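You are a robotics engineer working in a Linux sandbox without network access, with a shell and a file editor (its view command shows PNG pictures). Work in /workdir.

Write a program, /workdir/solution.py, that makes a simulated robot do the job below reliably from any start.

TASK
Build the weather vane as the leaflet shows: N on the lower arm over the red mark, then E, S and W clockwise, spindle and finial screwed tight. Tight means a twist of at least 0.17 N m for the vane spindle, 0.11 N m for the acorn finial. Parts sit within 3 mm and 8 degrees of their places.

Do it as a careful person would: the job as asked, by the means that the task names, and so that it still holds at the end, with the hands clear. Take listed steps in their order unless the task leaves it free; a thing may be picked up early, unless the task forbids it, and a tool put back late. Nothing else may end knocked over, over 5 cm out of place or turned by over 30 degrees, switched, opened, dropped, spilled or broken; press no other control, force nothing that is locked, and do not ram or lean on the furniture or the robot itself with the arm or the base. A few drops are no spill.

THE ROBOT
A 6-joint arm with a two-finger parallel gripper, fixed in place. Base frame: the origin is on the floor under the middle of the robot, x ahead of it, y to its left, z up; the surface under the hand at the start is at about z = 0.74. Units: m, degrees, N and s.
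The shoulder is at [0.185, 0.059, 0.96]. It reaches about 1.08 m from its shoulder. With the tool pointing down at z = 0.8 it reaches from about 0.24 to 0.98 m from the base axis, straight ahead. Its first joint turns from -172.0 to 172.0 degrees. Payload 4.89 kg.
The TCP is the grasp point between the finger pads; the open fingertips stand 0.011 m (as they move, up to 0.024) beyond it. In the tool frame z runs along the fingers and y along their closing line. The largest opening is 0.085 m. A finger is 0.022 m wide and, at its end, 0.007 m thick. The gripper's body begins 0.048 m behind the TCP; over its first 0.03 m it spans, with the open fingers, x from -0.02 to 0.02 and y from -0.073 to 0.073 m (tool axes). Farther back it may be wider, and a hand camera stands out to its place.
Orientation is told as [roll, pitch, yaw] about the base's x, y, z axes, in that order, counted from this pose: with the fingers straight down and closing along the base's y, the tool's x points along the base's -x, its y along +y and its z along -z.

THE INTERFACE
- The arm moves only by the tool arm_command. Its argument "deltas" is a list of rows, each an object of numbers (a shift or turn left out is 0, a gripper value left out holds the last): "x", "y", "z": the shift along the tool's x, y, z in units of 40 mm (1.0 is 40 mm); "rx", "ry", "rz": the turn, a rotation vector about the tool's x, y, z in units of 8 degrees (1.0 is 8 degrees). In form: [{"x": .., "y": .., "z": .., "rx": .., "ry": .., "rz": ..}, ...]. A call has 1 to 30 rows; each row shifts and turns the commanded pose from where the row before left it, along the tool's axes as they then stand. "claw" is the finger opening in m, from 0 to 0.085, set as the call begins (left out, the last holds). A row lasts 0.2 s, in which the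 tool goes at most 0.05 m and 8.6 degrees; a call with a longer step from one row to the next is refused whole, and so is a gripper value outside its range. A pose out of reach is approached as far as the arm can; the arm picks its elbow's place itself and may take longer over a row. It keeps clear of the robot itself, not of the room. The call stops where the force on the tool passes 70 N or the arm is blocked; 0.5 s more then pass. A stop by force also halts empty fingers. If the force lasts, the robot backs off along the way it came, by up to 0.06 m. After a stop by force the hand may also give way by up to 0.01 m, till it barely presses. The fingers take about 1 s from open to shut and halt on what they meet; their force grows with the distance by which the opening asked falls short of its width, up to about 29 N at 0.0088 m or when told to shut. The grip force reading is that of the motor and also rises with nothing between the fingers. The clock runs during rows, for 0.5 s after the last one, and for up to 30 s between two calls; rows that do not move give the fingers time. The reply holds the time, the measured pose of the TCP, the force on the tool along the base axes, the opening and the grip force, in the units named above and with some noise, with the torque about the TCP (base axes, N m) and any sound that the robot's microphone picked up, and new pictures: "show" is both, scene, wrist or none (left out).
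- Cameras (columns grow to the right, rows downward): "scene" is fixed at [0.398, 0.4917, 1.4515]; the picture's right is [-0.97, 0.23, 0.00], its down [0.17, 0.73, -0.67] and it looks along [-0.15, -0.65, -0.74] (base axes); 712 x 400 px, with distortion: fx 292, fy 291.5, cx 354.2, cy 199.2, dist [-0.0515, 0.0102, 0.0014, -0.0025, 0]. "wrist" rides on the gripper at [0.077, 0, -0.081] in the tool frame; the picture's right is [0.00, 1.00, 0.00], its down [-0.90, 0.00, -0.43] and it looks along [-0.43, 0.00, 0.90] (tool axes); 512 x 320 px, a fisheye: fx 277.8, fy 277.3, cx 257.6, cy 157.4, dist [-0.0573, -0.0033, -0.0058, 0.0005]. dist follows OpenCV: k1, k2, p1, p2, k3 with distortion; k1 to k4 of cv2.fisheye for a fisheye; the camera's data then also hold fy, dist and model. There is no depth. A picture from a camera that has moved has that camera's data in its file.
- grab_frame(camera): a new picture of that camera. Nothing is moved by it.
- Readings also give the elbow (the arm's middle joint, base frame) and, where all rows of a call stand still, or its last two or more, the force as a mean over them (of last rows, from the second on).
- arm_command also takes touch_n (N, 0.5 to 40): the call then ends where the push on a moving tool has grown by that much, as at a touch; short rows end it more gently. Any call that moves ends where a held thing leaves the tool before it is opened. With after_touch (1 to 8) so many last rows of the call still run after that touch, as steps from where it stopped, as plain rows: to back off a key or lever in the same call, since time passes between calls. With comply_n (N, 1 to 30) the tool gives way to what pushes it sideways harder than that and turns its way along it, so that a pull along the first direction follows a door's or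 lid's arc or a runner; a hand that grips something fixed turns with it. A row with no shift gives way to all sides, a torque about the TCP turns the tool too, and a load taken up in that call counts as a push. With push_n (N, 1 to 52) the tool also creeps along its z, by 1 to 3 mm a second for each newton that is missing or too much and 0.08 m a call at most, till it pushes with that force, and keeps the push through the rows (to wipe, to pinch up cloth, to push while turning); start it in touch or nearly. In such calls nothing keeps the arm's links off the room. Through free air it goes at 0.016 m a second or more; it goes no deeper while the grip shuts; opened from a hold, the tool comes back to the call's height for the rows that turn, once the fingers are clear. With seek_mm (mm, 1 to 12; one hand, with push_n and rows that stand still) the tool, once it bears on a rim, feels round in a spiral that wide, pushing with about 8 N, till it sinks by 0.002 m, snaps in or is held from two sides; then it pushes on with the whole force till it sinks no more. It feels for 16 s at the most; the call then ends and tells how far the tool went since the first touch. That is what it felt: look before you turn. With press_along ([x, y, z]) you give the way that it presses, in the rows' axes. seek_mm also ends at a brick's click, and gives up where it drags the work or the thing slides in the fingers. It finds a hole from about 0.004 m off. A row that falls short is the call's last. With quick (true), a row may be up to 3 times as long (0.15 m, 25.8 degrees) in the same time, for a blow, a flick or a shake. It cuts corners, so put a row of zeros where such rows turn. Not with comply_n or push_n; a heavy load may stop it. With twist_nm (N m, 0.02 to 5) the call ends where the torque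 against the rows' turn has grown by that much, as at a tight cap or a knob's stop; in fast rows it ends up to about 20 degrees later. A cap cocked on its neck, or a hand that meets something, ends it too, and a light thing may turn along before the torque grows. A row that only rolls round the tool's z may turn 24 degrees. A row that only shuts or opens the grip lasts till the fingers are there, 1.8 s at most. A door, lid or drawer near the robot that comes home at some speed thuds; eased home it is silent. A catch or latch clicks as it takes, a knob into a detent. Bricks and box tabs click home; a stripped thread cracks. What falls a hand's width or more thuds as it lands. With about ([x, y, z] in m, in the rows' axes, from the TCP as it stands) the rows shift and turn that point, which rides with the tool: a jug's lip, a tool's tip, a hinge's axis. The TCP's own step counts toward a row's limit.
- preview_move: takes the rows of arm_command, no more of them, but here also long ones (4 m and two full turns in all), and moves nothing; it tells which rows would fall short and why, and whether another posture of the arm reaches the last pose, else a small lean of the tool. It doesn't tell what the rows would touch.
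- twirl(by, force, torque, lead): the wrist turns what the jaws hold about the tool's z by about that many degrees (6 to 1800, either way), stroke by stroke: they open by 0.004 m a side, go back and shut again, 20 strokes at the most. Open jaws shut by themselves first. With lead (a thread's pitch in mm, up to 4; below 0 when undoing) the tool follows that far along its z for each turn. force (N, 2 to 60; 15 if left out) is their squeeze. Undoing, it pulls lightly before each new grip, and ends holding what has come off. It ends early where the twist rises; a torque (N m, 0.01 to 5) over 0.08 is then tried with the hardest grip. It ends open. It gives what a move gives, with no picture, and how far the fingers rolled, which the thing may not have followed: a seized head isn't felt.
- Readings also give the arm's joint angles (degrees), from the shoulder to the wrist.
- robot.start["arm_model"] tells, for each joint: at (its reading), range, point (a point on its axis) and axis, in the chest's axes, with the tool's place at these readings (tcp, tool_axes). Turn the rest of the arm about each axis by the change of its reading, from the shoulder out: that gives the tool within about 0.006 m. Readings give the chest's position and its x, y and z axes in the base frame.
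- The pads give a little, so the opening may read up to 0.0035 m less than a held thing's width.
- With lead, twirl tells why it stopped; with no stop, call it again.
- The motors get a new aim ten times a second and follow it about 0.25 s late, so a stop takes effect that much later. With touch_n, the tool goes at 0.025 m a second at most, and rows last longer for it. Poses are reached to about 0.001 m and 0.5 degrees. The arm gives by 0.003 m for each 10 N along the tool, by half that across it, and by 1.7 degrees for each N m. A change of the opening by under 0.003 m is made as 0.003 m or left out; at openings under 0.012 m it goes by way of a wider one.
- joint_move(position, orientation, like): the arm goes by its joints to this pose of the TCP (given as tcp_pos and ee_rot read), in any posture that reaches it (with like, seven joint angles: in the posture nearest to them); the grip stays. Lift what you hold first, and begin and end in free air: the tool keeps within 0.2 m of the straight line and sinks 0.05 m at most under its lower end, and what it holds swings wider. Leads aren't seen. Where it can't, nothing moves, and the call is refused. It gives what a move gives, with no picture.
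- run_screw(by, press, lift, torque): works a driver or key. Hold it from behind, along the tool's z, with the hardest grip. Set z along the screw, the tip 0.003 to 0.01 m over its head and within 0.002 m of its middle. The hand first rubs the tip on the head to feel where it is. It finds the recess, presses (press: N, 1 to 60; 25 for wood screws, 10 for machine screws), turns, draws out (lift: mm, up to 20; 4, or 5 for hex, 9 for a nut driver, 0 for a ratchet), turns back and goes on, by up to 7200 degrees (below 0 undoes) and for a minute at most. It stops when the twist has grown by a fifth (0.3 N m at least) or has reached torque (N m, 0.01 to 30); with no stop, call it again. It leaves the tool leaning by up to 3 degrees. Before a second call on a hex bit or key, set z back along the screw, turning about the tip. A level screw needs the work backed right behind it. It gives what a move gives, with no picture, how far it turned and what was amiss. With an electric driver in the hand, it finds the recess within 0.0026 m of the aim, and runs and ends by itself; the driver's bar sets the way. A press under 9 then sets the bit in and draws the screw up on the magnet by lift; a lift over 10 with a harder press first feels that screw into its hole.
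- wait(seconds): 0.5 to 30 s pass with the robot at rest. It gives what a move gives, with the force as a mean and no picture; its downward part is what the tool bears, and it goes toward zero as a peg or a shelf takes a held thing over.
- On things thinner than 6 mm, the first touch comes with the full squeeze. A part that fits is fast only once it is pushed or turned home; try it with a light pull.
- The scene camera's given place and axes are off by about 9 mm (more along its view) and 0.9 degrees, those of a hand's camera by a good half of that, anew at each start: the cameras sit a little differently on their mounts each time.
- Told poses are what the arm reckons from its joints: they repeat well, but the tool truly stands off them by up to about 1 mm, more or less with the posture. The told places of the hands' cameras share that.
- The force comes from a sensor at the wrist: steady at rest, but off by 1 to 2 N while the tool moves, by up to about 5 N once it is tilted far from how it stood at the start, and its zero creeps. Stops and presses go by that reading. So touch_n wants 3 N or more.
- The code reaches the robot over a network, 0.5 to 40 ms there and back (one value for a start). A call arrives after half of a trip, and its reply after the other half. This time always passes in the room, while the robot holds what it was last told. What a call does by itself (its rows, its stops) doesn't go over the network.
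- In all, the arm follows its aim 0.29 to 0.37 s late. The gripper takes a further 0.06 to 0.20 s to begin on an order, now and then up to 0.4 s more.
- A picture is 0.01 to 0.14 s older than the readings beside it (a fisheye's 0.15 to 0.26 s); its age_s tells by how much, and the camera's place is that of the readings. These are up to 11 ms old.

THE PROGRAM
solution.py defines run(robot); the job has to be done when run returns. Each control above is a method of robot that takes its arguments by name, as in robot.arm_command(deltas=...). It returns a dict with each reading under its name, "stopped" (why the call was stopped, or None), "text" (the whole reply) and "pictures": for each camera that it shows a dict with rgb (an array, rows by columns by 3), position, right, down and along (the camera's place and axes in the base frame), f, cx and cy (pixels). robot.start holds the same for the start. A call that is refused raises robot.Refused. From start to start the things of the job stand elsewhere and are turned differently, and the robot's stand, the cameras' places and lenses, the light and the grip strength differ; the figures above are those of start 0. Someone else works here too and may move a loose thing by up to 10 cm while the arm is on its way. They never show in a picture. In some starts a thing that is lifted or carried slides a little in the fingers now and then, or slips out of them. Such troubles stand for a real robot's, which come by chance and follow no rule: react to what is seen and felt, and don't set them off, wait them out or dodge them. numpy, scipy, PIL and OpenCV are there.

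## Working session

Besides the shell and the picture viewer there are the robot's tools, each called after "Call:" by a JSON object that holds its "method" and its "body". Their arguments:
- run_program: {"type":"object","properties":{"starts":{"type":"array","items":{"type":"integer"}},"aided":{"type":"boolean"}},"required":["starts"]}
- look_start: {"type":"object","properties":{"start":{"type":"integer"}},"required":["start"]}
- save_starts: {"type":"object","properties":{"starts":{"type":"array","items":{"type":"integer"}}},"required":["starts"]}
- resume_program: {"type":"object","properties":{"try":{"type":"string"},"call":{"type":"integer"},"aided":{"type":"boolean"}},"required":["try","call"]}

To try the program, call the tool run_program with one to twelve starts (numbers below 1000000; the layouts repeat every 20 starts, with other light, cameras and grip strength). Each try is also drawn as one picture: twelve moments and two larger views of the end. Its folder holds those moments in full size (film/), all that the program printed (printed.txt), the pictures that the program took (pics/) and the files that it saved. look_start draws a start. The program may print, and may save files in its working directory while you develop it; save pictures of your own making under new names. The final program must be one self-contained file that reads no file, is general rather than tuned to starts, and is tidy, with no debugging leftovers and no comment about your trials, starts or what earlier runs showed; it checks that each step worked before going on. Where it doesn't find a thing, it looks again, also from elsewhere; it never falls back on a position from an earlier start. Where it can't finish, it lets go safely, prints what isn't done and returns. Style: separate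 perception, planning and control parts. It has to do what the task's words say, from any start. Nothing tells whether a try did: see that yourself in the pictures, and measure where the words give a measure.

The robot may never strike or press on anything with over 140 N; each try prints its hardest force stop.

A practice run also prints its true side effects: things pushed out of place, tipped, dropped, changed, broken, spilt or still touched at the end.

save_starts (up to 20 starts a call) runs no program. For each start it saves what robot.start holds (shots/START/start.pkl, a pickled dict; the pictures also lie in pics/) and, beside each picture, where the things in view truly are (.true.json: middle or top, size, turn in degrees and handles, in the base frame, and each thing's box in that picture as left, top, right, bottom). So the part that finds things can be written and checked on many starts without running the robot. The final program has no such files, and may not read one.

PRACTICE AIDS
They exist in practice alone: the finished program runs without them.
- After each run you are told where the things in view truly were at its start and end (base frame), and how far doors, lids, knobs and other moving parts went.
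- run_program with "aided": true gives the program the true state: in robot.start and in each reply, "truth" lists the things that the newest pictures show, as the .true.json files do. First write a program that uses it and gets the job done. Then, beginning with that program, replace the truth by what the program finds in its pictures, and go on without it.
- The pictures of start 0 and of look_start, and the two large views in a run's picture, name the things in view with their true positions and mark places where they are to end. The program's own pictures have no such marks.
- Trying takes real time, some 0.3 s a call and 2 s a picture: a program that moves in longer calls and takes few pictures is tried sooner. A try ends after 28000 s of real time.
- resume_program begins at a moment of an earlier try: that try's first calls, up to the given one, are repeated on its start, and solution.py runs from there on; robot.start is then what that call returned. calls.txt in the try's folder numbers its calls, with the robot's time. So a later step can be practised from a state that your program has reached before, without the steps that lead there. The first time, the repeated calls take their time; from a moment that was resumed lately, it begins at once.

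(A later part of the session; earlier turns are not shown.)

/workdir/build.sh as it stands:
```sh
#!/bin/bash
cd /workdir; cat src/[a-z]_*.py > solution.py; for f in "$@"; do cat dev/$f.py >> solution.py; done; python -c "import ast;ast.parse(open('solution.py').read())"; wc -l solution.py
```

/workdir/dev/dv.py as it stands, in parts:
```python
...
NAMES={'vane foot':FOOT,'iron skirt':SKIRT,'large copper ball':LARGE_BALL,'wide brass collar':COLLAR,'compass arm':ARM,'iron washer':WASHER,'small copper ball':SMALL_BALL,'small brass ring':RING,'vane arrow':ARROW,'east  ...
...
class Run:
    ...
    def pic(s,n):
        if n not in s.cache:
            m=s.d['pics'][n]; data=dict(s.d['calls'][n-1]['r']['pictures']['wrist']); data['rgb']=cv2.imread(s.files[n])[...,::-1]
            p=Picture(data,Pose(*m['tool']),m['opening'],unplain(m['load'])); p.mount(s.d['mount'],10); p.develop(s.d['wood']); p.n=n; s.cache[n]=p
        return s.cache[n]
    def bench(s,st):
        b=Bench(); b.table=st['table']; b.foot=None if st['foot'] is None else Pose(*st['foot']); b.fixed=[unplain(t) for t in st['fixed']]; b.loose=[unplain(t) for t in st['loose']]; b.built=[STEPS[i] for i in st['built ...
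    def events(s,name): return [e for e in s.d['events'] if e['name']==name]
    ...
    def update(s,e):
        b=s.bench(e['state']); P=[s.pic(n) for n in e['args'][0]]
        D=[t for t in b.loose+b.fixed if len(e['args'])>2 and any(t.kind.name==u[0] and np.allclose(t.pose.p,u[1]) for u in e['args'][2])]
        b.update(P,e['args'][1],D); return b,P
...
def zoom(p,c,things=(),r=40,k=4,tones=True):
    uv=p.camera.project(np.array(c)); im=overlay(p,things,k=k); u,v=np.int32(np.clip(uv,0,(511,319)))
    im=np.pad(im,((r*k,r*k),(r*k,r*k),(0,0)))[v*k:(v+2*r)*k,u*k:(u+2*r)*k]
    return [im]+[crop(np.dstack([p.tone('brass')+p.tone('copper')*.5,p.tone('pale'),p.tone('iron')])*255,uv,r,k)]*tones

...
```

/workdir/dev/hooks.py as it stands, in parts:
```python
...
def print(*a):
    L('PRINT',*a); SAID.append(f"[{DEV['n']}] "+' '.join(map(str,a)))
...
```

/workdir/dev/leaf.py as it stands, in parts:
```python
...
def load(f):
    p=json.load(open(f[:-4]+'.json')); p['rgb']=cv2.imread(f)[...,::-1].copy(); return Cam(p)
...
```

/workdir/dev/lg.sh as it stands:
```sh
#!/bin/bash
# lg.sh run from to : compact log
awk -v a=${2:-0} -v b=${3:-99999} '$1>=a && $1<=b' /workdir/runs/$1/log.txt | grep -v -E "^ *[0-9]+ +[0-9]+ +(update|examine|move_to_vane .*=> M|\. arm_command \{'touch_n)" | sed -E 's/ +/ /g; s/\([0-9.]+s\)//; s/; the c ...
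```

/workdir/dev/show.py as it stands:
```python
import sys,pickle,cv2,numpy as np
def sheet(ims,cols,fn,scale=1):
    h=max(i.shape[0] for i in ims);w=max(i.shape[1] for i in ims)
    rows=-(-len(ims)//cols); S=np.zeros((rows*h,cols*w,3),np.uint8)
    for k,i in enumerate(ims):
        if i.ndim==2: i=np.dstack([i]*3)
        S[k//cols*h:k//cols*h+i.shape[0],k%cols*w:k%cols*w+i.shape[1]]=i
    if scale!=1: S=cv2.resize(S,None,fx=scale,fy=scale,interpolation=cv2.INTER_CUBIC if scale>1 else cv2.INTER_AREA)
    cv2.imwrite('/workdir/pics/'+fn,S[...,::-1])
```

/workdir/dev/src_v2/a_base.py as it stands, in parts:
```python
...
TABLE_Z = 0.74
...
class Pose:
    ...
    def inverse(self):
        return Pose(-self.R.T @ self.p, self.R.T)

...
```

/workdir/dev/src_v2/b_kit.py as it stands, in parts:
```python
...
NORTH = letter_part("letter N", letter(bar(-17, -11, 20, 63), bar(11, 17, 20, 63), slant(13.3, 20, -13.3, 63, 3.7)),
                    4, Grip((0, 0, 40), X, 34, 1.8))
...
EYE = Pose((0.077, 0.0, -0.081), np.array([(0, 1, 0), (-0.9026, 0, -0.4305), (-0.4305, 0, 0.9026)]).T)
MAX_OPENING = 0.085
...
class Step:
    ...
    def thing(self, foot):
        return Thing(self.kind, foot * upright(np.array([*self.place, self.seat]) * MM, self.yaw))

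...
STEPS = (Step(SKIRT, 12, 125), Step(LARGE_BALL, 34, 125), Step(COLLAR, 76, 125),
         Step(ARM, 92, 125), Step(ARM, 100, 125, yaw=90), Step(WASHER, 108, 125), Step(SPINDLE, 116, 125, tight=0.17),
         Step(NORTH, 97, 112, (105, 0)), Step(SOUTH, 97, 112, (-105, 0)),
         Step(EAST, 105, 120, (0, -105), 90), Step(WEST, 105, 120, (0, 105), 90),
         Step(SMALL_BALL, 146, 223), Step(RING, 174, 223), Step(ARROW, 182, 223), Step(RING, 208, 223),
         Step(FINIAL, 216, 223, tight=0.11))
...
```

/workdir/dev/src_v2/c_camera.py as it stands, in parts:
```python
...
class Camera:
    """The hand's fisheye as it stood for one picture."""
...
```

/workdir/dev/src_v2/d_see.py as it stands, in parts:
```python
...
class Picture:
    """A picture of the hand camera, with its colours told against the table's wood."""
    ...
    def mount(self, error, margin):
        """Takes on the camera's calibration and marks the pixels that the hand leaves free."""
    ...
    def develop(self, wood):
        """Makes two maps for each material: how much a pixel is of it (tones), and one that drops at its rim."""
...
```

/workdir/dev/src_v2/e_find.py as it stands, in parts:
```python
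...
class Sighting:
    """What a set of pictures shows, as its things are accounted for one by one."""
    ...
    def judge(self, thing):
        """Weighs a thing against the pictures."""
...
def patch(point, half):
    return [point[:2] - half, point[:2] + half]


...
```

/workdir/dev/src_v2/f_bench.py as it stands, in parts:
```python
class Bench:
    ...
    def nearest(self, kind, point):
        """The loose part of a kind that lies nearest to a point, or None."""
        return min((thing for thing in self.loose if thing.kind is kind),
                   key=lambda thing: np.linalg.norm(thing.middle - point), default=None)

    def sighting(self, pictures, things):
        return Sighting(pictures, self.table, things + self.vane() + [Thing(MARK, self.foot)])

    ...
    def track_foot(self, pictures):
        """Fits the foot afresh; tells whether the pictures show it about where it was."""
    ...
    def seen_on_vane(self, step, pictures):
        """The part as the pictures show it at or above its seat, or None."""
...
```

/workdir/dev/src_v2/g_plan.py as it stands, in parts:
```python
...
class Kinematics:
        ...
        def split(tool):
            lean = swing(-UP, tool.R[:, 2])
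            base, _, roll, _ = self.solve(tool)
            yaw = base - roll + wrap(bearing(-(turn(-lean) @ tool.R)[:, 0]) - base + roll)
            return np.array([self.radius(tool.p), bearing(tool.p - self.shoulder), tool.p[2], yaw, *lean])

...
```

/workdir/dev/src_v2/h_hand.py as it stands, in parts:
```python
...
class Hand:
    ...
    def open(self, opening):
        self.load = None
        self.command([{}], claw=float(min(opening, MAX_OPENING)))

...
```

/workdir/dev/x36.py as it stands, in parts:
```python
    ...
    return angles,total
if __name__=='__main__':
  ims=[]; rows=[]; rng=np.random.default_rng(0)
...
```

View /workdir/pics/a.png

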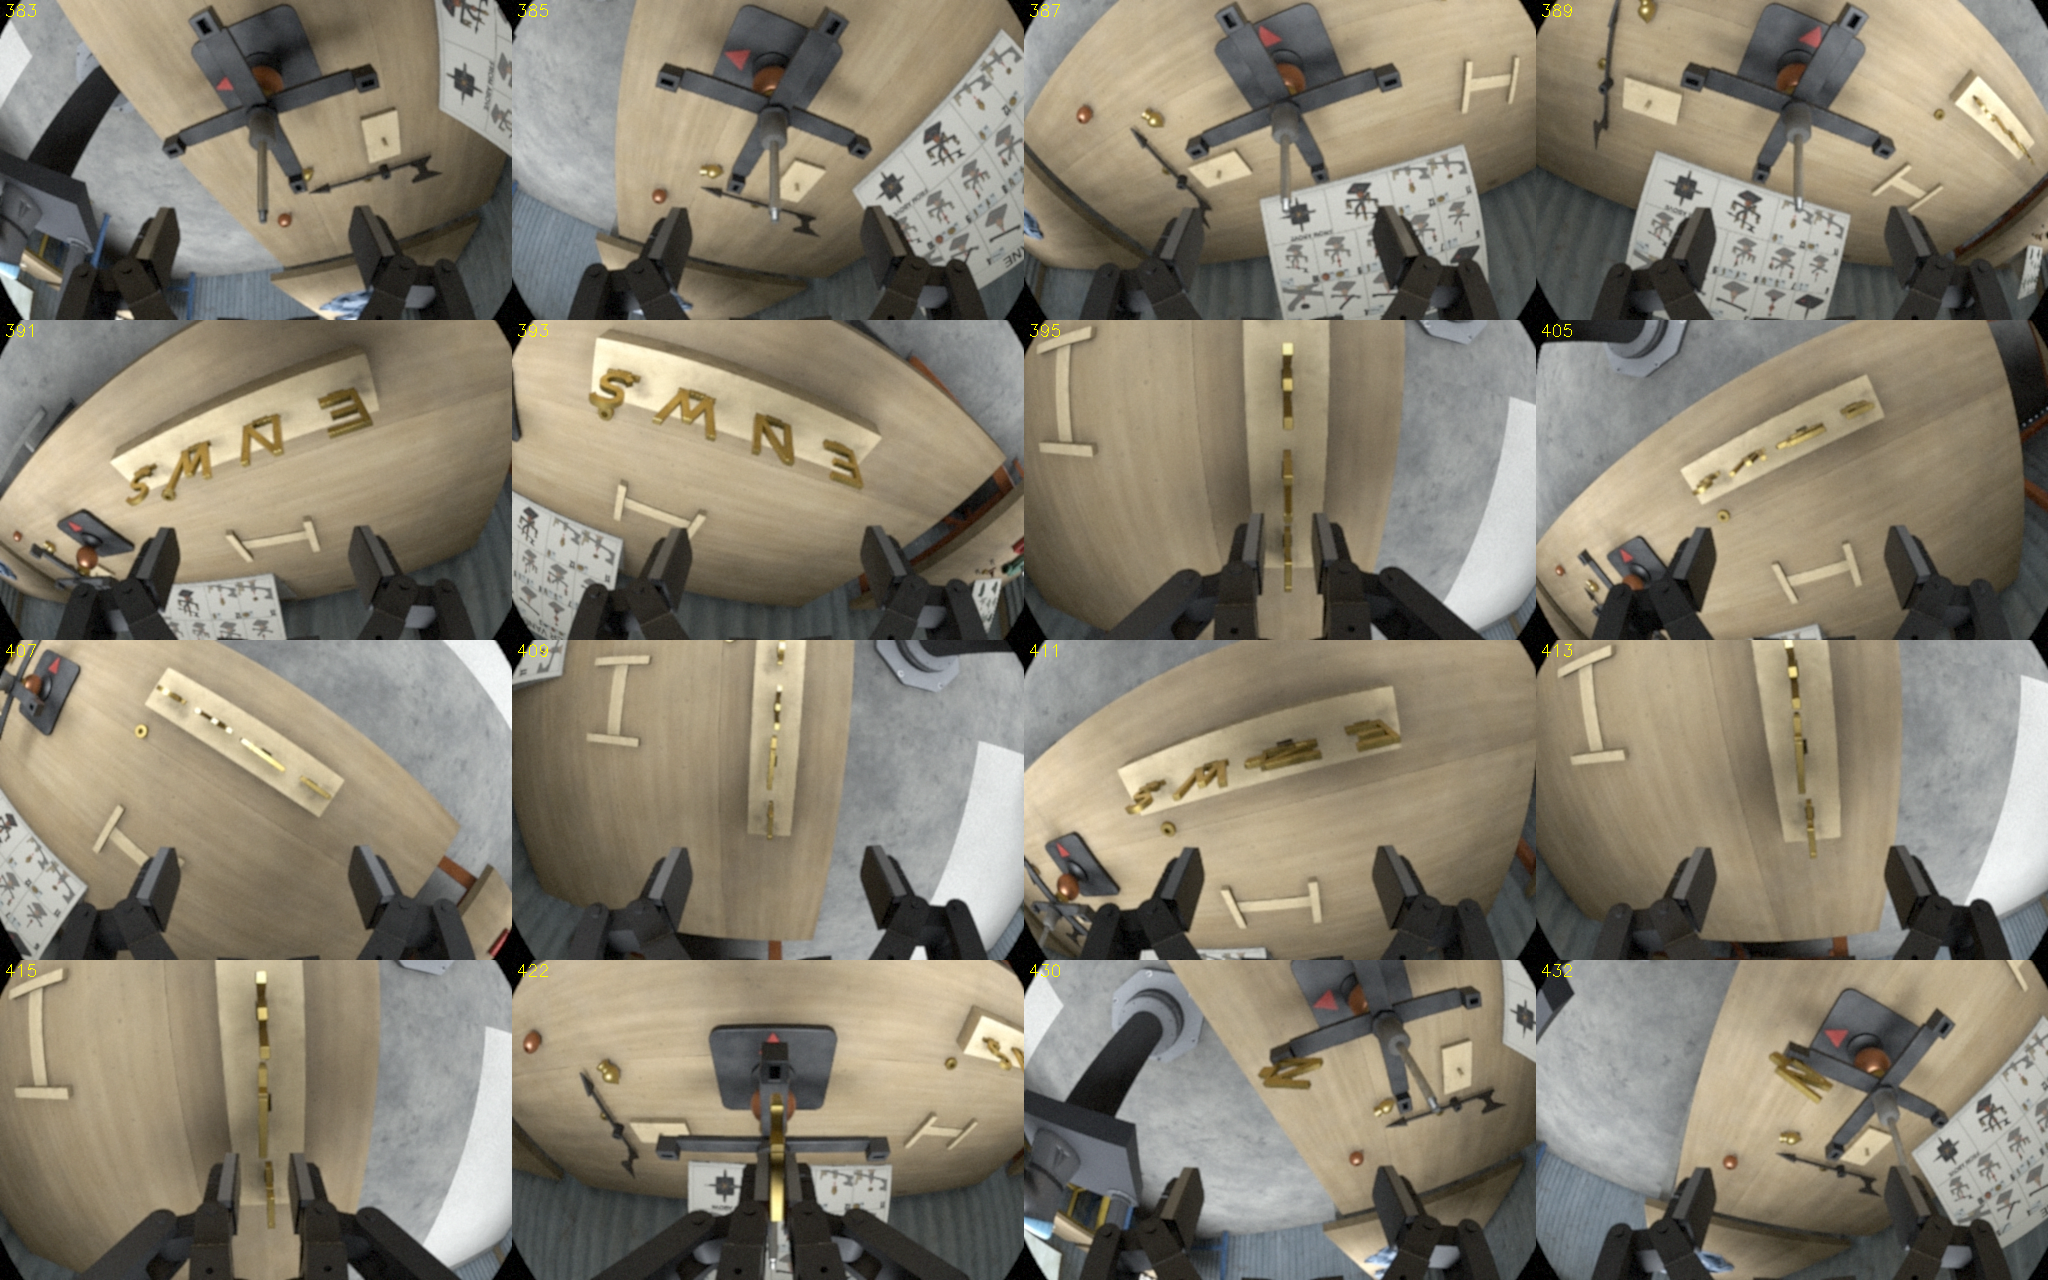

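```bash
cd /workdir; ./build.sh hooks; cat dev/hooks.py
```

```text
2403 solution.py


# ---- development only ----
import pickle, time, sys, traceback, builtins
NAMES={'vane foot':FOOT,'iron skirt':SKIRT,'large copper ball':LARGE_BALL,'wide brass collar':COLLAR,'compass arm':ARM,'iron washer':WASHER,'small copper ball':SMALL_BALL,'small brass ring':RING,'vane arrow':ARROW,'east letter':EAST,'north letter':NORTH,'west letter':WEST,'south letter':SOUTH,'vane spindle':SPINDLE,'acorn finial':FINIAL}
DEV=dict(calls=[],events=[],n=0,truth=[],depth=0,t0=time.time())
LOGF=open('log.txt','w')
def L(*a):
    c=DEV['calls'][-1]['r']['clock'] if DEV['calls'] else 0
    LOGF.write(f"{DEV['n']:4d} {c:6.0f} "+'  '*DEV['depth']+' '.join(map(str,a))+'\n'); LOGF.flush()
SAID=[]
def print(*a):
    L('PRINT',*a); SAID.append(f"[{DEV['n']}] "+' '.join(map(str,a)))
class Rec:
    def __init__(s,r): s.r=r; s.start=r.start; s.Refused=r.Refused
    def __getattr__(s,name):
        def f(**k):
            if time.time()-DEV['t0']>DEV.get('cap',4200) or len(SAID)>DEV.get('most',14): raise RuntimeError('cap')
            o=getattr(s.r,name)(**k); DEV['n']+=1
            r={a:b for a,b in o.items() if a not in('pictures','text','chest axes','chest position')}
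            r['pictures']={c:{a:b for a,b in p.items() if a!='rgb'} for c,p in o.get('pictures',{}).items()}
            DEV['calls'].append(dict(name=name,k={a:(b if a!='deltas' else len(b)) for a,b in k.items()},r=r))
            if o.get('truth'): DEV['truth']=o['truth']
            if o.get('sound'): L('SOUND',o['sound'])
            ex=[l for l in o['text'].split('\n') if not l.startswith(('clock','tcp_pos','ee_rot','contact_force','mean force','ft_torque','width','grasp_force','joint','elbow','chest'))and l.strip()]
            if (ex and 'show' not in k) or 'push_n' in k or k.get('claw')==0: L('.',name,{a:b for a,b in k.items() if a not in('deltas','press_along')},o['tcp_pos'],'w',o['width'],'F',o['contact_force'],' | '.join(ex)[:200])
            return o
        return f
def short(x):
    if isinstance(x,Thing):
        s=f"{x.kind.name}@{np.round((x.middle-(0,0,TABLE_Z))*1000).astype(int).tolist()}y{x.pose.yaw:.0f}l{x.pose.lean:.0f}"
        c=[u for u in DEV['truth'] if NAMES.get(u['name']) is x.kind]
        if c:
            u=min(c,key=lambda u:np.linalg.norm(u['centre']-x.middle)); s+=f"<err{np.round((x.middle-u['centre'])*1000,1).tolist()} y{u['yaw']:.0f} l{u['tilt']}>"
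        return s
    if isinstance(x,Pose): return f"P{np.round(x.p*1000,1).tolist()}y{x.yaw:.1f}l{x.lean:.0f}"
    if isinstance(x,Step): return x.kind.name
    if isinstance(x,Kind): return x.name
    if isinstance(x,Play): return x.kind.name
    if isinstance(x,Grasp): return f"G({short(x.tool)} w{x.width*1000:.0f}/{x.opening*1000:.0f} c{x.cost:.1f})"
    if isinstance(x,Move): return f"M({short(x.grasp)} -> {short(x.goal)} s{x.short*1000:.0f})"
    if isinstance(x,Picture): return f"pic{x.n}"
    if isinstance(x,Verdict): return f"V(v{x.in_view:.2f} c{x.contrast:.2f} s{x.support:.2f})"
    if isinstance(x,(list,tuple)): return '['+' '.join(map(short,x))+']'
    if isinstance(x,np.ndarray): return str(np.round(x,3).tolist()) if x.size<8 else '..'
    if isinstance(x,float): return f'{x:.4g}'
    if isinstance(x,(Space,Bench)): return ''
    return str(x)
def plain(t): return None if t is None else (t.kind.name,t.pose.p,t.pose.R)
def state(b): return dict(table=b.table,foot=None if b.foot is None else (b.foot.p,b.foot.R),fixed=[plain(t) for t in b.fixed],loose=[plain(t) for t in b.loose],built=[STEPS.index(s) for s in b.built],facing=b.facing)
def trace(cls,name,enter=False,keep=False,after=None):
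    f=getattr(cls,name)
    def g(self,*a,**k):
        t=time.time()
        if keep:
            DEV['events'].append(dict(name=name,n=DEV['n'],state=state(DEV['b'].bench),args=[[p.n for p in x] if isinstance(x,list) and x and isinstance(x[0],Picture) else x.n if isinstance(x,Picture) else plain(x) if isinstance(x,Thing) else STEPS.index(x) if isinstance(x,Step) else [plain(y) if isinstance(y,Thing) else y for y in x] if isinstance(x,list) else None if isinstance(x,(Space,Grasp,Move,Kind,Pose)) else x for x in a]))
        if enter: L(name,*map(short,a)); DEV['depth']+=1
        try: r=f(self,*a,**k)
        finally:
            if enter: DEV['depth']-=1
        if not enter: L(name,*[short(x)[:150] for x in a],'=>',short(r),after(self) if after else '',f'({time.time()-t:.1f}s)')
        return r
    setattr(cls,name,g)
_pic=Hand.picture
PICS={}
def _picture(self):
    p=_pic(self); p.n=DEV['n']; PICS[p.n]=dict(tool=(p.tool.p,p.tool.R),opening=p.opening,load=plain(p.load)); return p
Hand.picture=_picture
for n in ('complete','set_aside','pick','insert','put_down','screw','tighten','recover','clear_the_way','reseat','put_back','straighten','pinch','drag','wrench'): trace(Builder,n,True,n in('complete','set_aside'))
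for n in ('survey','look_around','relocate_foot','read_letters'): trace(Scout,n,True)
for n in ('examine',): trace(Scout,n)
for n in ('move_to_vane','on_vane','turn_of'): trace(Builder,n)
for n in ('feel','twist'): trace(Hand,n,after=lambda h:short(h.pose)+str(h.reply['contact_force']))
for n in ('track_foot','find_foot'): trace(Bench,n,keep=True,after=lambda b:short(b.vane()[:1]))
trace(Bench,'search_plate'); trace(Bench,'last_look',keep=True); trace(Bench,'seen_on_vane',keep=True)
trace(Bench,'update',keep=True,after=lambda b:'missing '+short(b.missing()))
_search=Sighting.search
def _s(self,kinds,*a):
    r=_search(self,kinds,*a)
    for t in r: L('  found',short(t))
    return r
Sighting.search=_s
_way=Planner.way
def _w(self,a,b,space,opening,load=None):
    r=_way(self,a,b,space,opening,load)
    m=min(space.room(t,opening,load=load) for t in r[::2])
    if m<0.003: L('TIGHT WAY',round(m*1000,1),short(a),short(b))
    return r
Planner.way=_w
_cal=calibrate
def calibrate(*a):
    r=_cal(*a); L('calibrate',short(r)); return r
_init=Builder.__init__
def _i(self,r): _init(self,r); DEV['b']=self
Builder.__init__=_i
_run=run
def run(robot):
    try: _run(Rec(robot))
    except Exception: L(traceback.format_exc()); builtins.print(traceback.format_exc()[-300:] if 'RuntimeError' not in traceback.format_exc() else 'cap')
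    b=DEV['b']
    pickle.dump(dict(calls=DEV['calls'],events=DEV['events'],pics=PICS,mount=b.scout.mount_error,wood=b.scout.wood,end=state(b.bench),start={k:v for k,v in robot.start.items() if k!='pictures'}),open('log.pkl','wb'))
    builtins.print(f"built {len(b.bench.built)} calls {DEV['n']} pics {len(PICS)} {time.time()-DEV['t0']:.0f}s; "+' / '.join(SAID)[:400])
```

Call:
{"method": "run_program", "body": {"starts": [129,125], "aided": true}}

```text
start 129: the program ran to its end; ended at 1623 s after 582 calls; force stops 0; side effects: none; picture: runs/039_start129/film.png
truly, at the start (base frame, m): vane foot middle [0.537, -0.492, 0.803], turned 136.0 degrees; iron skirt middle [0.603, -0.307, 0.751], turned 152.0 degrees; large copper ball middle [0.439, -0.381, 0.761], turned 118.0 degrees; wide brass collar middle [0.262, -0.799, 0.748], turned -52.0 degrees; compass arm middle [0.822, -0.229, 0.75], turned -127.0 degrees; compass arm middle [0.951, -0.388, 0.752], turned 167.0 degrees; iron washer middle [0.37, -0.557, 0.744], turned 175.0 degrees; small copper ball middle [0.581, -0.613, 0.754], turned 73.0 degrees; small brass ring middle [0.405, -0.759, 0.744], turned 152.0 degrees; vane arrow middle [0.424, -0.757, 0.768], turned 134.0 degrees; small brass ring middle [0.699, -0.407, 0.744], turned 141.0 degrees; east letter middle [0.804, -0.089, 0.78], turned -136.0 degrees; north letter middle [0.754, -0.138, 0.78], turned -136.0 degrees; west letter middle [0.704, -0.187, 0.78], turned -136.0 degrees; south letter middle [0.654, -0.236, 0.78], turned -136.0 degrees; vane spindle middle [0.369, -0.828, 0.794], turned -128.0 degrees
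truly, at the end (base frame, m): vane foot middle [0.534, -0.493, 0.803], turned 136.0 degrees; iron skirt middle [0.533, -0.492, 0.763], turned 84.0 degrees; large copper ball middle [0.534, -0.492, 0.795], turned 104.0 degrees; compass arm middle [0.534, -0.492, 0.842], turned 136.0 degrees; compass arm middle [0.534, -0.492, 0.85], turned 46.0 degrees; iron washer middle [0.535, -0.493, 0.852], turned 175.0 degrees; small copper ball middle [0.534, -0.493, 0.9], turned 61.0 degrees; small brass ring middle [0.534, -0.492, 0.95], turned 169.0 degrees; vane arrow middle [0.519, -0.477, 0.95], turned 135.0 degrees; east letter middle [0.607, -0.417, 0.876], turned -134.0 degrees; north letter middle [0.458, -0.42, 0.868], turned 136.0 degrees; west letter middle [0.461, -0.568, 0.876], turned -134.0 degrees; south letter middle [0.61, -0.565, 0.868], turned 136.0 degrees; vane spindle middle [0.534, -0.493, 0.909], turned -127.0 degrees; acorn finial middle [0.534, -0.493, 0.975], turned 41.0 degrees
built 16 calls 582 pics 164 1837s; [92] The large copper ball: the large copper ball is no longer where it was. / [461] The vane arrow: the vane arrow left the fingers. / [582] The weather vane is built.

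start 125: the program ran to its end; ended at 1720 s after 622 calls; force stops 0; side effects: none; picture: runs/039_start125/film.png
truly, at the start (base frame, m): vane foot middle [0.652, -0.353, 0.803], turned -137.0 degrees; iron skirt middle [0.473, -0.387, 0.751], turned 23.0 degrees; large copper ball middle [0.422, -0.467, 0.761], turned -59.0 degrees; wide brass collar middle [0.533, -0.574, 0.748], turned -122.0 degrees; compass arm middle [0.854, -0.259, 0.762], turned -134.0 degrees; compass arm middle [0.868, -0.36, 0.762], turned -153.0 degrees; iron washer middle [0.389, -0.787, 0.744], turned -35.0 degrees; small copper ball middle [0.313, -0.494, 0.754], turned -110.0 degrees; small brass ring middle [0.713, -0.44, 0.744], turned 153.0 degrees; vane arrow middle [0.604, -0.529, 0.768], turned -33.0 degrees; small brass ring middle [0.395, -0.665, 0.744], turned 62.0 degrees; east letter middle [0.875, -0.011, 0.78], turned -116.0 degrees; north letter middle [0.845, -0.074, 0.78], turned -116.0 degrees; west letter middle [0.814, -0.137, 0.78], turned -116.0 degrees; south letter middle [0.784, -0.2, 0.78], turned -116.0 degrees; vane spindle middle [0.486, -0.679, 0.794], turned -108.0 degrees
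truly, at the end (base frame, m): vane foot middle [0.653, -0.352, 0.803], turned -137.0 degrees; iron skirt middle [0.653, -0.352, 0.763], turned 37.0 degrees; large copper ball middle [0.653, -0.352, 0.795], turned -46.0 degrees; wide brass collar middle [0.653, -0.351, 0.823], turned -64.0 degrees; compass arm middle [0.653, -0.352, 0.842], turned -136.0 degrees; compass arm middle [0.653, -0.352, 0.85], turned 134.0 degrees; iron washer middle [0.653, -0.352, 0.852], turned -8.0 degrees; small copper ball middle [0.653, -0.352, 0.9], turned -83.0 degrees; small brass ring middle [0.652, -0.352, 0.918], turned 131.0 degrees; vane arrow middle [0.637, -0.365, 0.95], turned -140.0 degrees; small brass ring middle [0.653, -0.352, 0.95], turned 146.0 degrees; east letter middle [0.58, -0.276, 0.876], turned -46.0 degrees; north letter middle [0.577, -0.424, 0.868], turned -137.0 degrees; west letter middle [0.725, -0.428, 0.876], turned -46.0 degrees; south letter middle [0.729, -0.279, 0.868], turned -136.0 degrees; vane spindle middle [0.653, -0.352, 0.909], turned -105.0 degrees
built 16 calls 622 pics 168 1946s; [121] The wide brass collar: the fingers shut to 0 mm, not to 29 mm. / [206] The compass arm: it would not go home. / [622] The weather vane is built.
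```

```bash
cd /workdir; export OMP_NUM_THREADS=1; cat runs/038_start129/pics/411_wrist.json; cat > dev/x70.py <<'E'
exec(open('/workdir/dev/dv.py').read())
import json
r=Run('039_start129')
def cpic(n,opening=MAX_OPENING,run='038_start129',r=r):
    d=json.load(open(f'/workdir/runs/{run}/pics/{n:03d}_wrist.json')); d['rgb']=cv2.imread(f'/workdir/runs/{run}/pics/{n:03d}_wrist.png')[...,::-1]
    cam=Camera(d); tool=cam.told*EYE.inverse()
    p=Picture(d,tool,opening); p.mount(r.d['mount'],10); p.develop(r.d['wood']); p.n=n; return p
def sh(t): return f"{t.kind.name}@{np.round((t.middle-(0,0,TABLE_Z))*1000).astype(int).tolist()}y{t.pose.yaw:.0f}l{t.pose.lean:.0f}"
def vs(v): return f"v{v.in_view:.2f} c{v.contrast:.2f} s{v.support:.2f} m{v.merit*1e4:.2f}"
if __name__=='__main__':
    e=[e for e in r.events('complete') if e['args'][0]==7][0]
    b=r.bench(e['state']); print(b.track_foot([cpic(n) for n in (383,385,387,389)]), b.foot.p)
    N=b.nearest(NORTH,b.foot.p); print(sh(N)); b.loose.remove(N)
    P=[cpic(n) for n in (405,407,409)]
    b.update(P,patch(N.middle,0.3)); N2=b.nearest(NORTH,b.foot.p); print(sh(N2), vs(b.sighting(P,[t for t in b.fixed+b.loose if t is not N2]).judge(N2)))
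    ims=[zoom(p,N.middle,[N2],tones=False)[0] for p in P]
    P=[cpic(n) for n in (411,413)]
    b.update(P,patch(N2.middle,0.15),[N2]); N3=b.nearest(NORTH,b.foot.p); print(sh(N3), vs(b.sighting(P,[t for t in b.fixed+b.loose if t is not N3]).judge(N3)))
    ims+=[zoom(p,N.middle,[N3],tones=False)[0] for p in P]
    P=[cpic(n) for n in (430,432)]; b.loose.remove(N3); b.built.append(STEPS[7]); b.track_foot(P)
    s=b.seen_on_vane(STEPS[7],P); print(sh(s),vs(Sighting(P,b.table,[]).judge(s)))
    ims+=[zoom(p,s.middle,[s],tones=False)[0] for p in P]
    sheet(ims,4,'a.png')
E
python3 dev/x70.py; dev/lg.sh 039_start125 150 260 220
```

```text
{"position": [0.7208, -0.0735, 0.9805], "right": [0.8779, 0.4788, -0.0007], "down": [0.4129, -0.7562, 0.5077], "along": [0.2425, -0.446, -0.8615], "f": 277.8, "cx": 257.6, "cy": 157.4, "fy": 277.3, "dist": [-0.0573, -0.0033, -0.0058, 0.0005], "model": "fisheye", "age_s": 0.249}True [ 0.54 -0.49  0.74]
letter N@[755, -138, 41]y-136l0
letter N@[756, -141, 40]y42l0 v1.00 c0.52 s0.46 m1.43
letter N@[754, -143, 40]y-33l90 v1.00 c0.84 s0.95 m11.45
letter N@[462, -417, 128]y141l0 v1.00 c0.45 s0.21 m2.24
 151 336 track_foot [pic149 pic151] => True [foot@[652, -354, 62]y-137l0<err[0.4, -0.5, -1.2] y-137 l0>] 
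 151 336 seen_on_vane wide brass collar [pic149 pic151] => wide brass collar@[652, -353, 83]y-137l0<err[0.2, 0.0, -1.1] y-64 l0> 
 151 336 on_vane wide brass collar => wide brass collar@[652, -353, 83]y-137l0<err[0.2, 0.0, -1.1] y-64 l0> 
 151 336 complete compass arm
 151 336 clear_the_way compass arm
 155 347 found small brass ring@[713, -440, 4]y-0l0<err[0.4, -0.4, -0.0] y153 l0>
 155 347 set_aside small brass ring@[713, -440, 4]y-0l0<err[0.4, -0.4, -0.0] y153 l0>
 155 347 pick small brass ring@[713, -440, 4]y-0l0<err[0.4, -0.4, -0.0] y153 l0> G(P[713.4, -440.4, 765.4]y149.5l180 w20/38 c0.0)
 157 351 last_look small brass ring@[713, -440, 4]y-0l0<err[0.4, -0.4, -0.0] y153 l0> pic157 => P[-0.3, 0.0, 0.0]y0.0l0 
 159 356 feel P[713.1, -440.3, 765.4]y149.5l180 5 => True P[713.0, -440.3, 764.9]y149.5l180[-0.3, -0.3, 0.5] 
 160 358 . {'claw': 0.0} [0.7129, -0.4402, 0.7652] w 0.02 F [-0.4, -0.1, 0.4] 
 161 359 put_down M(G(P[713.4, -440.4, 765.4]y149.5l180 w20/38 c0.0) -> P[334.4, -588.2, 740.0]y-45.5l0 s0)
 163 368 feel P[334.4, -588.2, 761.4]y104.5l180 3.5 => False P[333.7, -587.9, 765.5]y104.6l180[-0.1, -0.1, 0.7] 
 169 382 found compass arm@[869, -361, 21]y27l17<err[0.8, -0.7, -1.4] y-153 l15>
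 169 382 pick compass arm@[869, -361, 21]y27l17<err[0.8, -0.7, -1.4] y-153 l15> G(P[868.4, -359.0, 778.1]y-151.8l180 w22/40 c4.8)
 171 385 last_look compass arm@[869, -361, 21]y27l17<err[0.8, -0.7, -1.4] y-153 l15> pic171 => P[0.4, -0.1, -0.0]y0.0l0 
 173 389 feel P[868.9, -359.0, 778.1]y-151.8l180 5 => True P[868.4, -358.9, 777.7]y-151.9l180[0.0, -0.3, 0.0] 
 177 394 . {'claw': 0.0} [0.8685, -0.3593, 0.7782] w 0.0224 F [-0.1, -0.5, -0.2] 
 178 395 insert compass arm M(G(P[868.4, -359.0, 778.1]y-151.8l180 w22/40 c4.8) -> P[652.4, -353.5, 831.3]y43.2l0 s0)
 180 401 track_foot [pic180] => True [foot@[652, -354, 62]y-137l0<err[0.3, -0.7, -1.2] y-137 l0>] 
 182 405 feel P[653.3, -352.7, 857.0]y-136.5l175 4 => False P[654.3, -352.5, 873.4]y-136.5l175[1.7, -0.1, -4.0] 
 183 410 . {'push_n': 6, 'seek_mm': 4} [0.6541, -0.3522, 0.8694] w 0.0228 F [1.3, -0.6, -1.7] the tool went since the first touch: [0.0002, 0.0001, -0.004] | it sank and bears again, or is held from two sides
 184 411 feel P[654.1, -352.2, 857.0]y-136.0l175 4 => False P[654.1, -352.2, 869.3]y-136.0l175[0.3, -0.2, -2.2] 
 185 416 . {'push_n': 6, 'seek_mm': 4} [0.6538, -0.3521, 0.8691] w 0.0228 F [0.9, 0.0, -1.9] the tool went since the first touch: [-0.0003, 0.0001, -0.0002] | it sank and bears again, or is held from two sides
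 188 420 track_foot [pic188] => True [foot@[652, -354, 62]y-137l0<err[0.3, -0.5, -1.2] y-137 l0>] 
 194 427 feel P[654.2, -352.0, 857.0]y-137.1l175 4 => False P[654.2, -352.4, 873.3]y-137.1l175[0.3, -0.2, -3.6] 
 195 433 . {'push_n': 6, 'seek_mm': 4} [0.6547, -0.3523, 0.8695] w 0.0228 F [0.1, -0.3, -2.1] the tool went since the first touch: [0.0006, 0.0001, -0.0008] | it sank and bears again, or is held from two sides
 196 434 feel P[654.7, -352.3, 857.0]y-136.8l175 4 => False P[654.7, -352.3, 869.5]y-136.6l175[-0.4, -0.1, -2.3] 
 197 439 . {'push_n': 6, 'seek_mm': 4} [0.6544, -0.3522, 0.8694] w 0.0228 F [1.0, -1.1, -1.8] the tool went since the first touch: [-0.0002, 0.0001, -0.0001] | it sank and bears again, or is held from two sides
 200 443 track_foot [pic200] => True [foot@[653, -354, 62]y-137l0<err[-0.4, -0.7, -1.2] y-137 l0>] 
 202 447 feel P[654.2, -352.3, 857.0]y-136.9l175 4 => False P[654.4, -352.5, 873.9]y-136.9l175[-0.4, -0.2, -3.9] 
 203 454 . {'push_n': 6, 'seek_mm': 4} [0.6531, -0.352, 0.8696] w 0.0224 F [-1.4, 0.7, -1.2] the tool went since the first touch: [-0.0013, 0.0006, -0.0005] | it sank and bears again, or is held from two sides
 204 455 feel P[653.1, -352.0, 857.0]y-136.0l175 4 => False P[653.1, -352.0, 869.6]y-136.0l175[-0.1, -0.5, -2.1] 
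 205 460 . {'push_n': 6, 'seek_mm': 4} [0.6528, -0.3519, 0.8693] w 0.0224 F [0.3, 0.6, -2.4] the tool went since the first touch: [-0.0004, 0.0001, -0.0003] | it sank and bears again, or is held from two sides
 206 462 PRINT The compass arm: it would not go home.
 206 462 recover compass arm
 206 462 put_back
 206 462 put_down M(G(P[652.6, -351.7, 916.0]y-136.1l176 w22/40 c0.0) -> P[244.4, -678.2, 740.0]y-91.0l0 s0)
 209 475 feel P[244.4, -680.2, 763.2]y89.0l175 3.5 => False P[244.1, -680.5, 769.2]y88.8l175[0.0, -0.8, -2.1] 
 211 478 complete compass arm
 211 478 clear_the_way compass arm
 215 490 found compass arm@[855, -260, 21]y-134l0<err[0.5, -0.8, -0.9] y-134 l0>
 215 490 pick compass arm@[855, -260, 21]y-134l0<err[0.5, -0.8, -0.9] y-134 l0> G(P[854.5, -259.8, 776.4]y-134.0l180 w22/40 c0.5)
 217 493 last_look compass arm@[855, -260, 21]y-134l0<err[0.5, -0.8, -0.9] y-134 l0> pic217 => P[-0.2, 0.3, 0.0]y-0.0l0 
 219 497 feel P[854.2, -259.8, 776.4]y-134.1l180 5 => True P[854.4, -259.9, 777.3]y-134.0l180[-0.3, -0.5, 0.2] 
 221 500 . {'claw': 0.0} [0.8546, -0.2598, 0.7764] w 0.022 F [-0.2, -0.1, 0.2] 
 222 501 insert compass arm M(G(P[854.5, -259.8, 776.4]y-134.0l180 w22/40 c0.5) -> P[652.6, -353.7, 831.3]y-136.8l0 s0)
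 224 507 track_foot [pic224] => True [foot@[652, -353, 62]y-137l0<err[-0.3, -0.4, -1.2] y-136 l0>] 
 226 511 feel P[651.8, -353.2, 855.0]y-136.3l180 4 => False P[652.1, -353.2, 871.6]y-136.3l180[-0.1, -0.3, -3.9] 
 227 520 . {'push_n': 6, 'seek_mm': 4} [0.6514, -0.3524, 0.8568] w 0.022 F [0.4, -0.3, -2.0] the tool went since the first touch: [-0.0004, 0.0002, 0.0001] | it sank and bears again, or is held from two sides
 228 521 feel P[651.4, -352.4, 855.0]y-136.4l179 4 => False P[651.4, -352.4, 856.8]y-136.4l179[0.3, -0.7, -2.4] 
 234 533 track_foot [pic232 pic234] => True [foot@[652, -353, 62]y-137l0<err[0.4, -0.4, -1.2] y-137 l0>] 
 234 533 seen_on_vane compass arm [pic232 pic234] => compass arm@[652, -353, 101]y-136l0<err[-0.0, -0.1, -0.8] y-136 l0> 
 234 533 on_vane compass arm => compass arm@[652, -353, 101]y-136l0<err[-0.0, -0.1, -0.8] y-136 l0> 
 234 533 complete compass arm
 234 533 clear_the_way compass arm
 238 543 found compass arm@[245, -678, 10]y-92l0<err[0.4, -0.1, -0.0] y88 l0>
 238 543 pick compass arm@[245, -678, 10]y-92l0<err[0.4, -0.1, -0.0] y88 l0> G(P[245.4, -678.1, 765.3]y88.2l180 w22/40 c0.0)
 240 548 last_look compass arm@[245, -678, 10]y-92l0<err[0.4, -0.1, -0.0] y88 l0> pic240 => P[-0.4, 0.0, -0.0]y0.0l0 
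 242 552 feel P[245.2, -678.0, 765.3]y88.2l180 5 => True P[245.1, -678.0, 765.1]y88.2l180[0.1, -0.2, 0.1] 
 243 553 . {'claw': 0.0} [0.245, -0.678, 0.765] w 0.022 F [-1.1, 0.4, 0.1] 
 244 555 insert compass arm M(G(P[245.4, -678.1, 765.3]y88.2l180 w22/40 c0.0) -> P[652.4, -353.4, 839.3]y-46.6l0 s0)
 247 565 track_foot [pic247] => True [foot@[652, -353, 62]y-137l0<err[0.0, -0.2, -1.2] y-137 l0>] 
 249 569 feel P[652.2, -353.0, 863.0]y133.4l180 4 => False P[651.8, -353.0, 870.3]y133.4l180[-0.3, -0.2, -4.1] 
 250 575 . {'push_n': 6, 'seek_mm': 4} [0.6509, -0.3525, 0.8651] w 0.022 F [0.9, 0.1, -1.9] the tool went since the first touch: [-0.0007, 0.0002, 0.0] | it sank and bears again, or is held from two sides
 251 576 feel P[650.9, -352.5, 863.0]y133.4l180 4 => False P[650.9, -352.5, 865.1]y133.4l180[0.1, -0.4, -2.4] 
 257 587 track_foot [pic255 pic257] => True [foot@[653, -353, 62]y-137l0<err[0.5, 0.3, -1.2] y-137 l0>] 
 257 587 seen_on_vane compass arm [pic255 pic257] => compass arm@[652, -353, 109]y-47l0<err[-0.1, -0.1, -0.7] y133 l0> 
 257 587 on_vane compass arm => compass arm@[652, -353, 109]y-47l0<err[-0.1, -0.1, -0.7] y133 l0> 
 257 587 complete iron washer
```

View /workdir/pics/a.png

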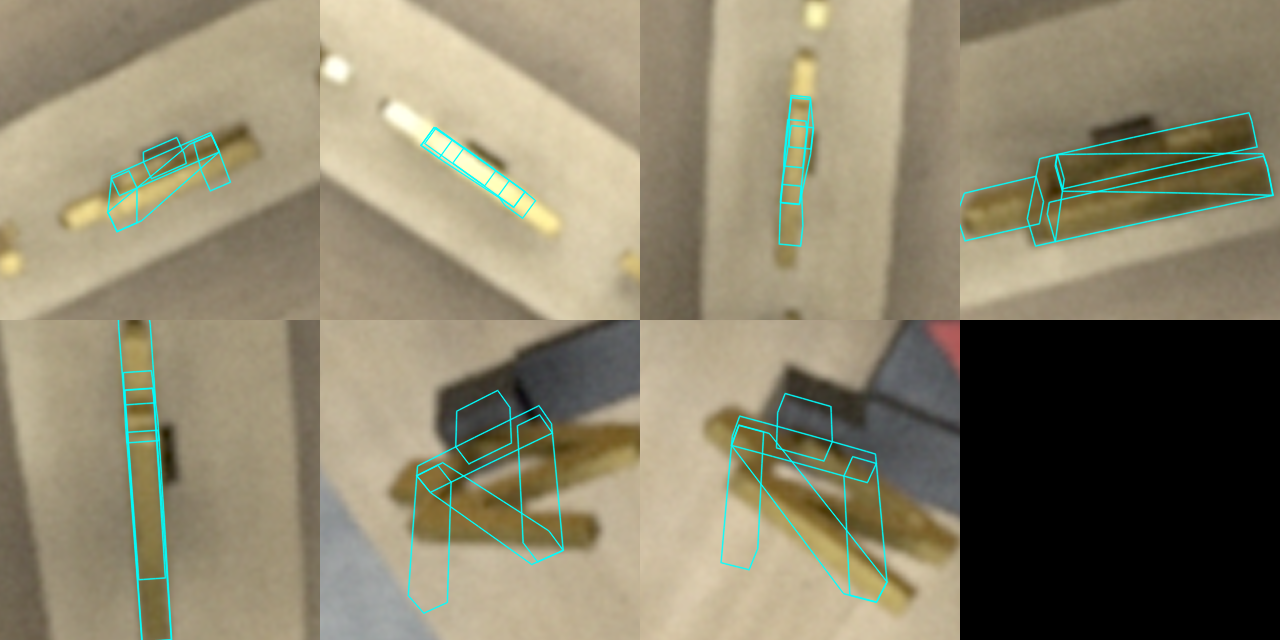

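```bash
cd /workdir; export OMP_NUM_THREADS=1; cat > dev/x71.py <<'E'
exec(open('/workdir/dev/x70.py').read().split("if __name__")[0])
for n in (395,405,407,409,411,413,415,422,430):
    p=cpic(n); print(n,(p.tool.p*1000).round(1),'z axis',p.tool.R[:,2].round(2),'x',p.tool.R[:,0].round(2))
E
python3 dev/x71.py; sed -n 355,400p runs/038_start129/calls.txt | tr '\n' ';'; ls runs | tr '\n' ' '
cat > dev/x72.py <<'E'
exec(open('/workdir/dev/dv.py').read())
out=[]
for name in sys.argv[2:]:
    try: r=Run(name)
    except Exception as e: print(name,e); continue
    for e in r.events('seen_on_vane'):
        st=STEPS[e['args'][0]]
        b=r.bench(e['state']); P=[r.pic(n) for n in e['args'][1]]
        s=b.seen_on_vane(st,P)
        T=[u for u in r.d['calls'][e['n']-1]['r'].get('truth') or [] if NAMES.get(u['name']) is st.kind]
        exp=st.thing(b.foot)
        d=min([np.linalg.norm(u['centre']-exp.middle) for u in T],default=-1e-3)*1000
        if s is None: out.append((name,e['n'],st.kind.name,d,None,None,None)); continue
        v=Sighting(P,b.table,[]).judge(s)
        out.append((name,e['n'],st.kind.name,d,v.contrast,v.support,v.in_view))
        r.cache.clear()
pickle.dump(out,open(sys.argv[1],'wb'))
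E
(python3 dev/x72.py dev/sv1.pkl $(ls runs | grep -E '^(030|039)') & python3 dev/x72.py dev/sv2.pkl $(ls runs | grep -E '^(032|029)'); wait)
```

```text
395 [ 753.4 -140.2  868.1] z axis [-0. -0. -1.] x [-0.72 -0.7   0.  ]
405 [ 752.5 -148.9 1006.3] z axis [-0.03  0.08 -1.  ] x [-0.31  0.95  0.09]
407 [ 800.9 -154.4 1000.6] z axis [-0.25  0.06 -0.97] x [-0.95  0.19  0.26]
409 [ 754.1 -140.7 1006.1] z axis [-0.06 -0.07 -1.  ] x [-0.66 -0.74  0.09]
411 [ 760.9 -147.1  906.5] z axis [ 0.04 -0.08 -1.  ] x [-0.48  0.87 -0.09]
413 [ 763.4 -135.8  907. ] z axis [ 0.08  0.06 -1.  ] x [-0.78 -0.62 -0.09]
415 [ 760.1 -137.6  865.8] z axis [-0.  0. -1.] x [-0.74 -0.67  0.  ]
422 [ 458.  -411.7  937.4] z axis [ 0.34 -0.34 -0.88] x [-0.63  0.61 -0.48]
430 [ 499.9 -405.5 1013.7] z axis [-0.32 -0.12 -0.94] x [ 0.88  0.33 -0.34]
355 918.2 s arm_command;356 922.5 s arm_command;357 923.4 s arm_command;358 926.2 s arm_command;359 927.1 s arm_command;360 930.0 s arm_command;361 930.8 s arm_command;362 936.5 s arm_command;363 937.3 s arm_command;364 941.2 s arm_command;365 942.0 s arm_command;366 943.9 s arm_command;367 944.8 s arm_command;368 947.0 s arm_command;369 949.3 s arm_command;370 950.7 s arm_command;371 953.0 s arm_command;372 958.4 s arm_command;373 959.2 s arm_command;374 961.0 s arm_command;375 963.1 s arm_command;376 968.9 s arm_command;377 969.7 s arm_command;378 971.0 s arm_command;379 973.0 s arm_command;380 977.3 s arm_command;381 978.1 s arm_command;382 980.6 s arm_command;383 981.5 s arm_command;384 984.0 s arm_command;385 984.9 s arm_command;386 987.4 s arm_command;387 988.2 s arm_command;388 992.3 s arm_command;389 993.1 s arm_command;390 995.4 s arm_command;391 997.6 s arm_command;392 998.9 s arm_command;393 1001.1 s arm_command;394 1007.0 s arm_command;395 1007.9 s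 arm_command;396 1009.6 s arm_command;397 1010.4 s arm_command;398 1011.3 s arm_command;399 1012.1 s arm_command;400 1013.0 s arm_command;002_start4 003_start0 004_start4 005_start4 006_start4 007_start4 008_start4 009_start4 010_start4 011_start4 012_start4 013_start4 014_start0 014_start1 014_start10 014_start11 014_start13 014_start14 014_start16 014_start2 014_start5 014_start7 014_start8 014_start9 015_start11 015_start3 016_start2 016_start9 017_start2 017_start3 017_start4 017_start5 018_start2 019_start0 019_start1 019_start10 019_start11 019_start12 019_start3 019_start4 019_start5 019_start6 019_start7 019_start8 019_start9 020_start1 020_start11 020_start3 020_start6 020_start7 020_start8 020_start9 021_start12 021_start13 021_start14 021_start15 021_start16 021_start17 021_start18 021_start19 022_start16 023_start13 023_start14 023_start15 023_start18 023_start3 023_start4 023_start5 023_start7 024_start0 024_start1 024_start10 024_start18 024_start2 024_start6 024_start8 024_start9 025_start0 025_start21 025_start22 025_start28 025_start29 025_start38 025_start39 025_start6 026_start39 027_start49 027_start50 027_start51 027_start52 027_start56 027_start57 027_start58 027_start59 028_start60 028_start61 028_start62 028_start63 028_start64 028_start65 029_start65 030_start66 030_start67 030_start68 030_start69 030_start70 030_start71 030_start72 030_start73 031_start114 031_start115 031_start116 031_start117 031_start118 031_start119 031_start120 031_start121 032_start74 032_start75 032_start76 032_start77 032_start78 032_start79 032_start82 032_start83 033_start75 034_start75 035_start75 036_start38 037_start122 037_start123 037_start124 037_start125 037_start126 037_start127 038_start128 038_start129 038_start130 038_start131 038_start132 038_start133 039_start125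 039_start129 
```

```bash
cd /workdir; python3 - <<'E'
import pickle,numpy as np,collections
o=pickle.load(open('dev/sv1.pkl','rb'))+pickle.load(open('dev/sv2.pkl','rb'))
K=collections.defaultdict(list)
for x in o:
    if x[4] is None or x[3]>3: print(x)
    else: K[x[2]].append(x)
for k,v in K.items():
    print(k,len(v),'contrast',np.sort([x[4] for x in v])[:5].round(2),'support',np.sort([x[5] for x in v])[:6].round(2),np.median([x[5] for x in v]).round(2))
E
```

```text
('030_start71', 441, 'letter E', np.float64(3.2161396924751244), np.float64(0.6605903620998084), np.float64(0.7334137810120194), np.float64(1.0))
('030_start73', 451, 'letter W', np.float64(3.0501844513642835), np.float64(0.7702046601064435), np.float64(0.8695169270421428), np.float64(1.0))
('032_start74', 483, 'letter S', np.float64(3.2826572785675556), np.float64(0.794988964581937), np.float64(0.8364657402801022), np.float64(1.0))
('032_start74', 505, 'letter E', np.float64(3.7052591738093654), np.float64(0.7700312125271136), np.float64(0.869742096337244), np.float64(1.0))
('032_start74', 716, 'vane arrow', np.float64(3.1573193819525174), np.float64(0.7674590586004335), np.float64(0.8313287056801565), np.float64(1.0))
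('032_start77', 661, 'vane arrow', np.float64(3.221246963313694), np.float64(0.7802760051270864), np.float64(0.866208332397588), np.float64(1.0))
('032_start82', 534, 'vane arrow', np.float64(3.0196780602956927), np.float64(0.7321055055421227), np.float64(0.8338418306250535), np.float64(1.0))
('032_start83', 481, 'small copper ball', np.float64(140.7591443577029), None, None, None)
('032_start83', 485, 'small copper ball', np.float64(140.76620852180957), None, None, None)
('032_start83', 704, 'vane arrow', np.float64(3.537493390828111), np.float64(0.732683066376954), np.float64(0.8593479910728836), np.float64(0.996677091477717))
iron skirt 20 contrast [-0.02 -0.02 -0.01 -0.01 -0.  ] support [0.12 0.13 0.2  0.21 0.22 0.25] 0.29
large copper ball 18 contrast [0.74 0.76 0.77 0.77 0.78] support [0.63 0.68 0.71 0.72 0.72 0.72] 0.75
wide brass collar 18 contrast [0.52 0.54 0.54 0.55 0.55] support [0.42 0.47 0.5  0.5  0.51 0.52] 0.58
compass arm 202 contrast [0.51 0.52 0.55 0.55 0.58] support [0.62 0.63 0.64 0.64 0.65 0.65] 0.79
spindle 19 contrast [0.43 0.45 0.45 0.46 0.48] support [0.12 0.19 0.19 0.19 0.2  0.2 ] 0.23
letter N 17 contrast [0.67 0.67 0.69 0.73 0.73] support [0.77 0.78 0.79 0.8  0.8  0.8 ] 0.83
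letter S 15 contrast [0.74 0.75 0.75 0.76 0.78] support [0.78 0.79 0.8  0.8  0.8  0.81] 0.82
letter E 15 contrast [0.67 0.69 0.69 0.7  0.7 ] support [0.72 0.77 0.78 0.78 0.79 0.82] 0.83
letter W 15 contrast [0.72 0.74 0.76 0.77 0.78] support [0.83 0.83 0.83 0.84 0.85 0.85] 0.86
small copper ball 17 contrast [0.77 0.78 0.79 0.79 0.79] support [0.78 0.8  0.81 0.84 0.84 0.85] 0.86
small brass ring 34 contrast [0.54 0.58 0.59 0.59 0.61] support [0.58 0.64 0.65 0.65 0.65 0.65] 0.74
vane arrow 37 contrast [0.69 0.69 0.71 0.71 0.72] support [0.81 0.82 0.83 0.83 0.83 0.83] 0.86
acorn finial 16 contrast [0.68 0.68 0.69 0.71 0.71] support [0.73 0.75 0.75 0.75 0.77 0.78] 0.79
```

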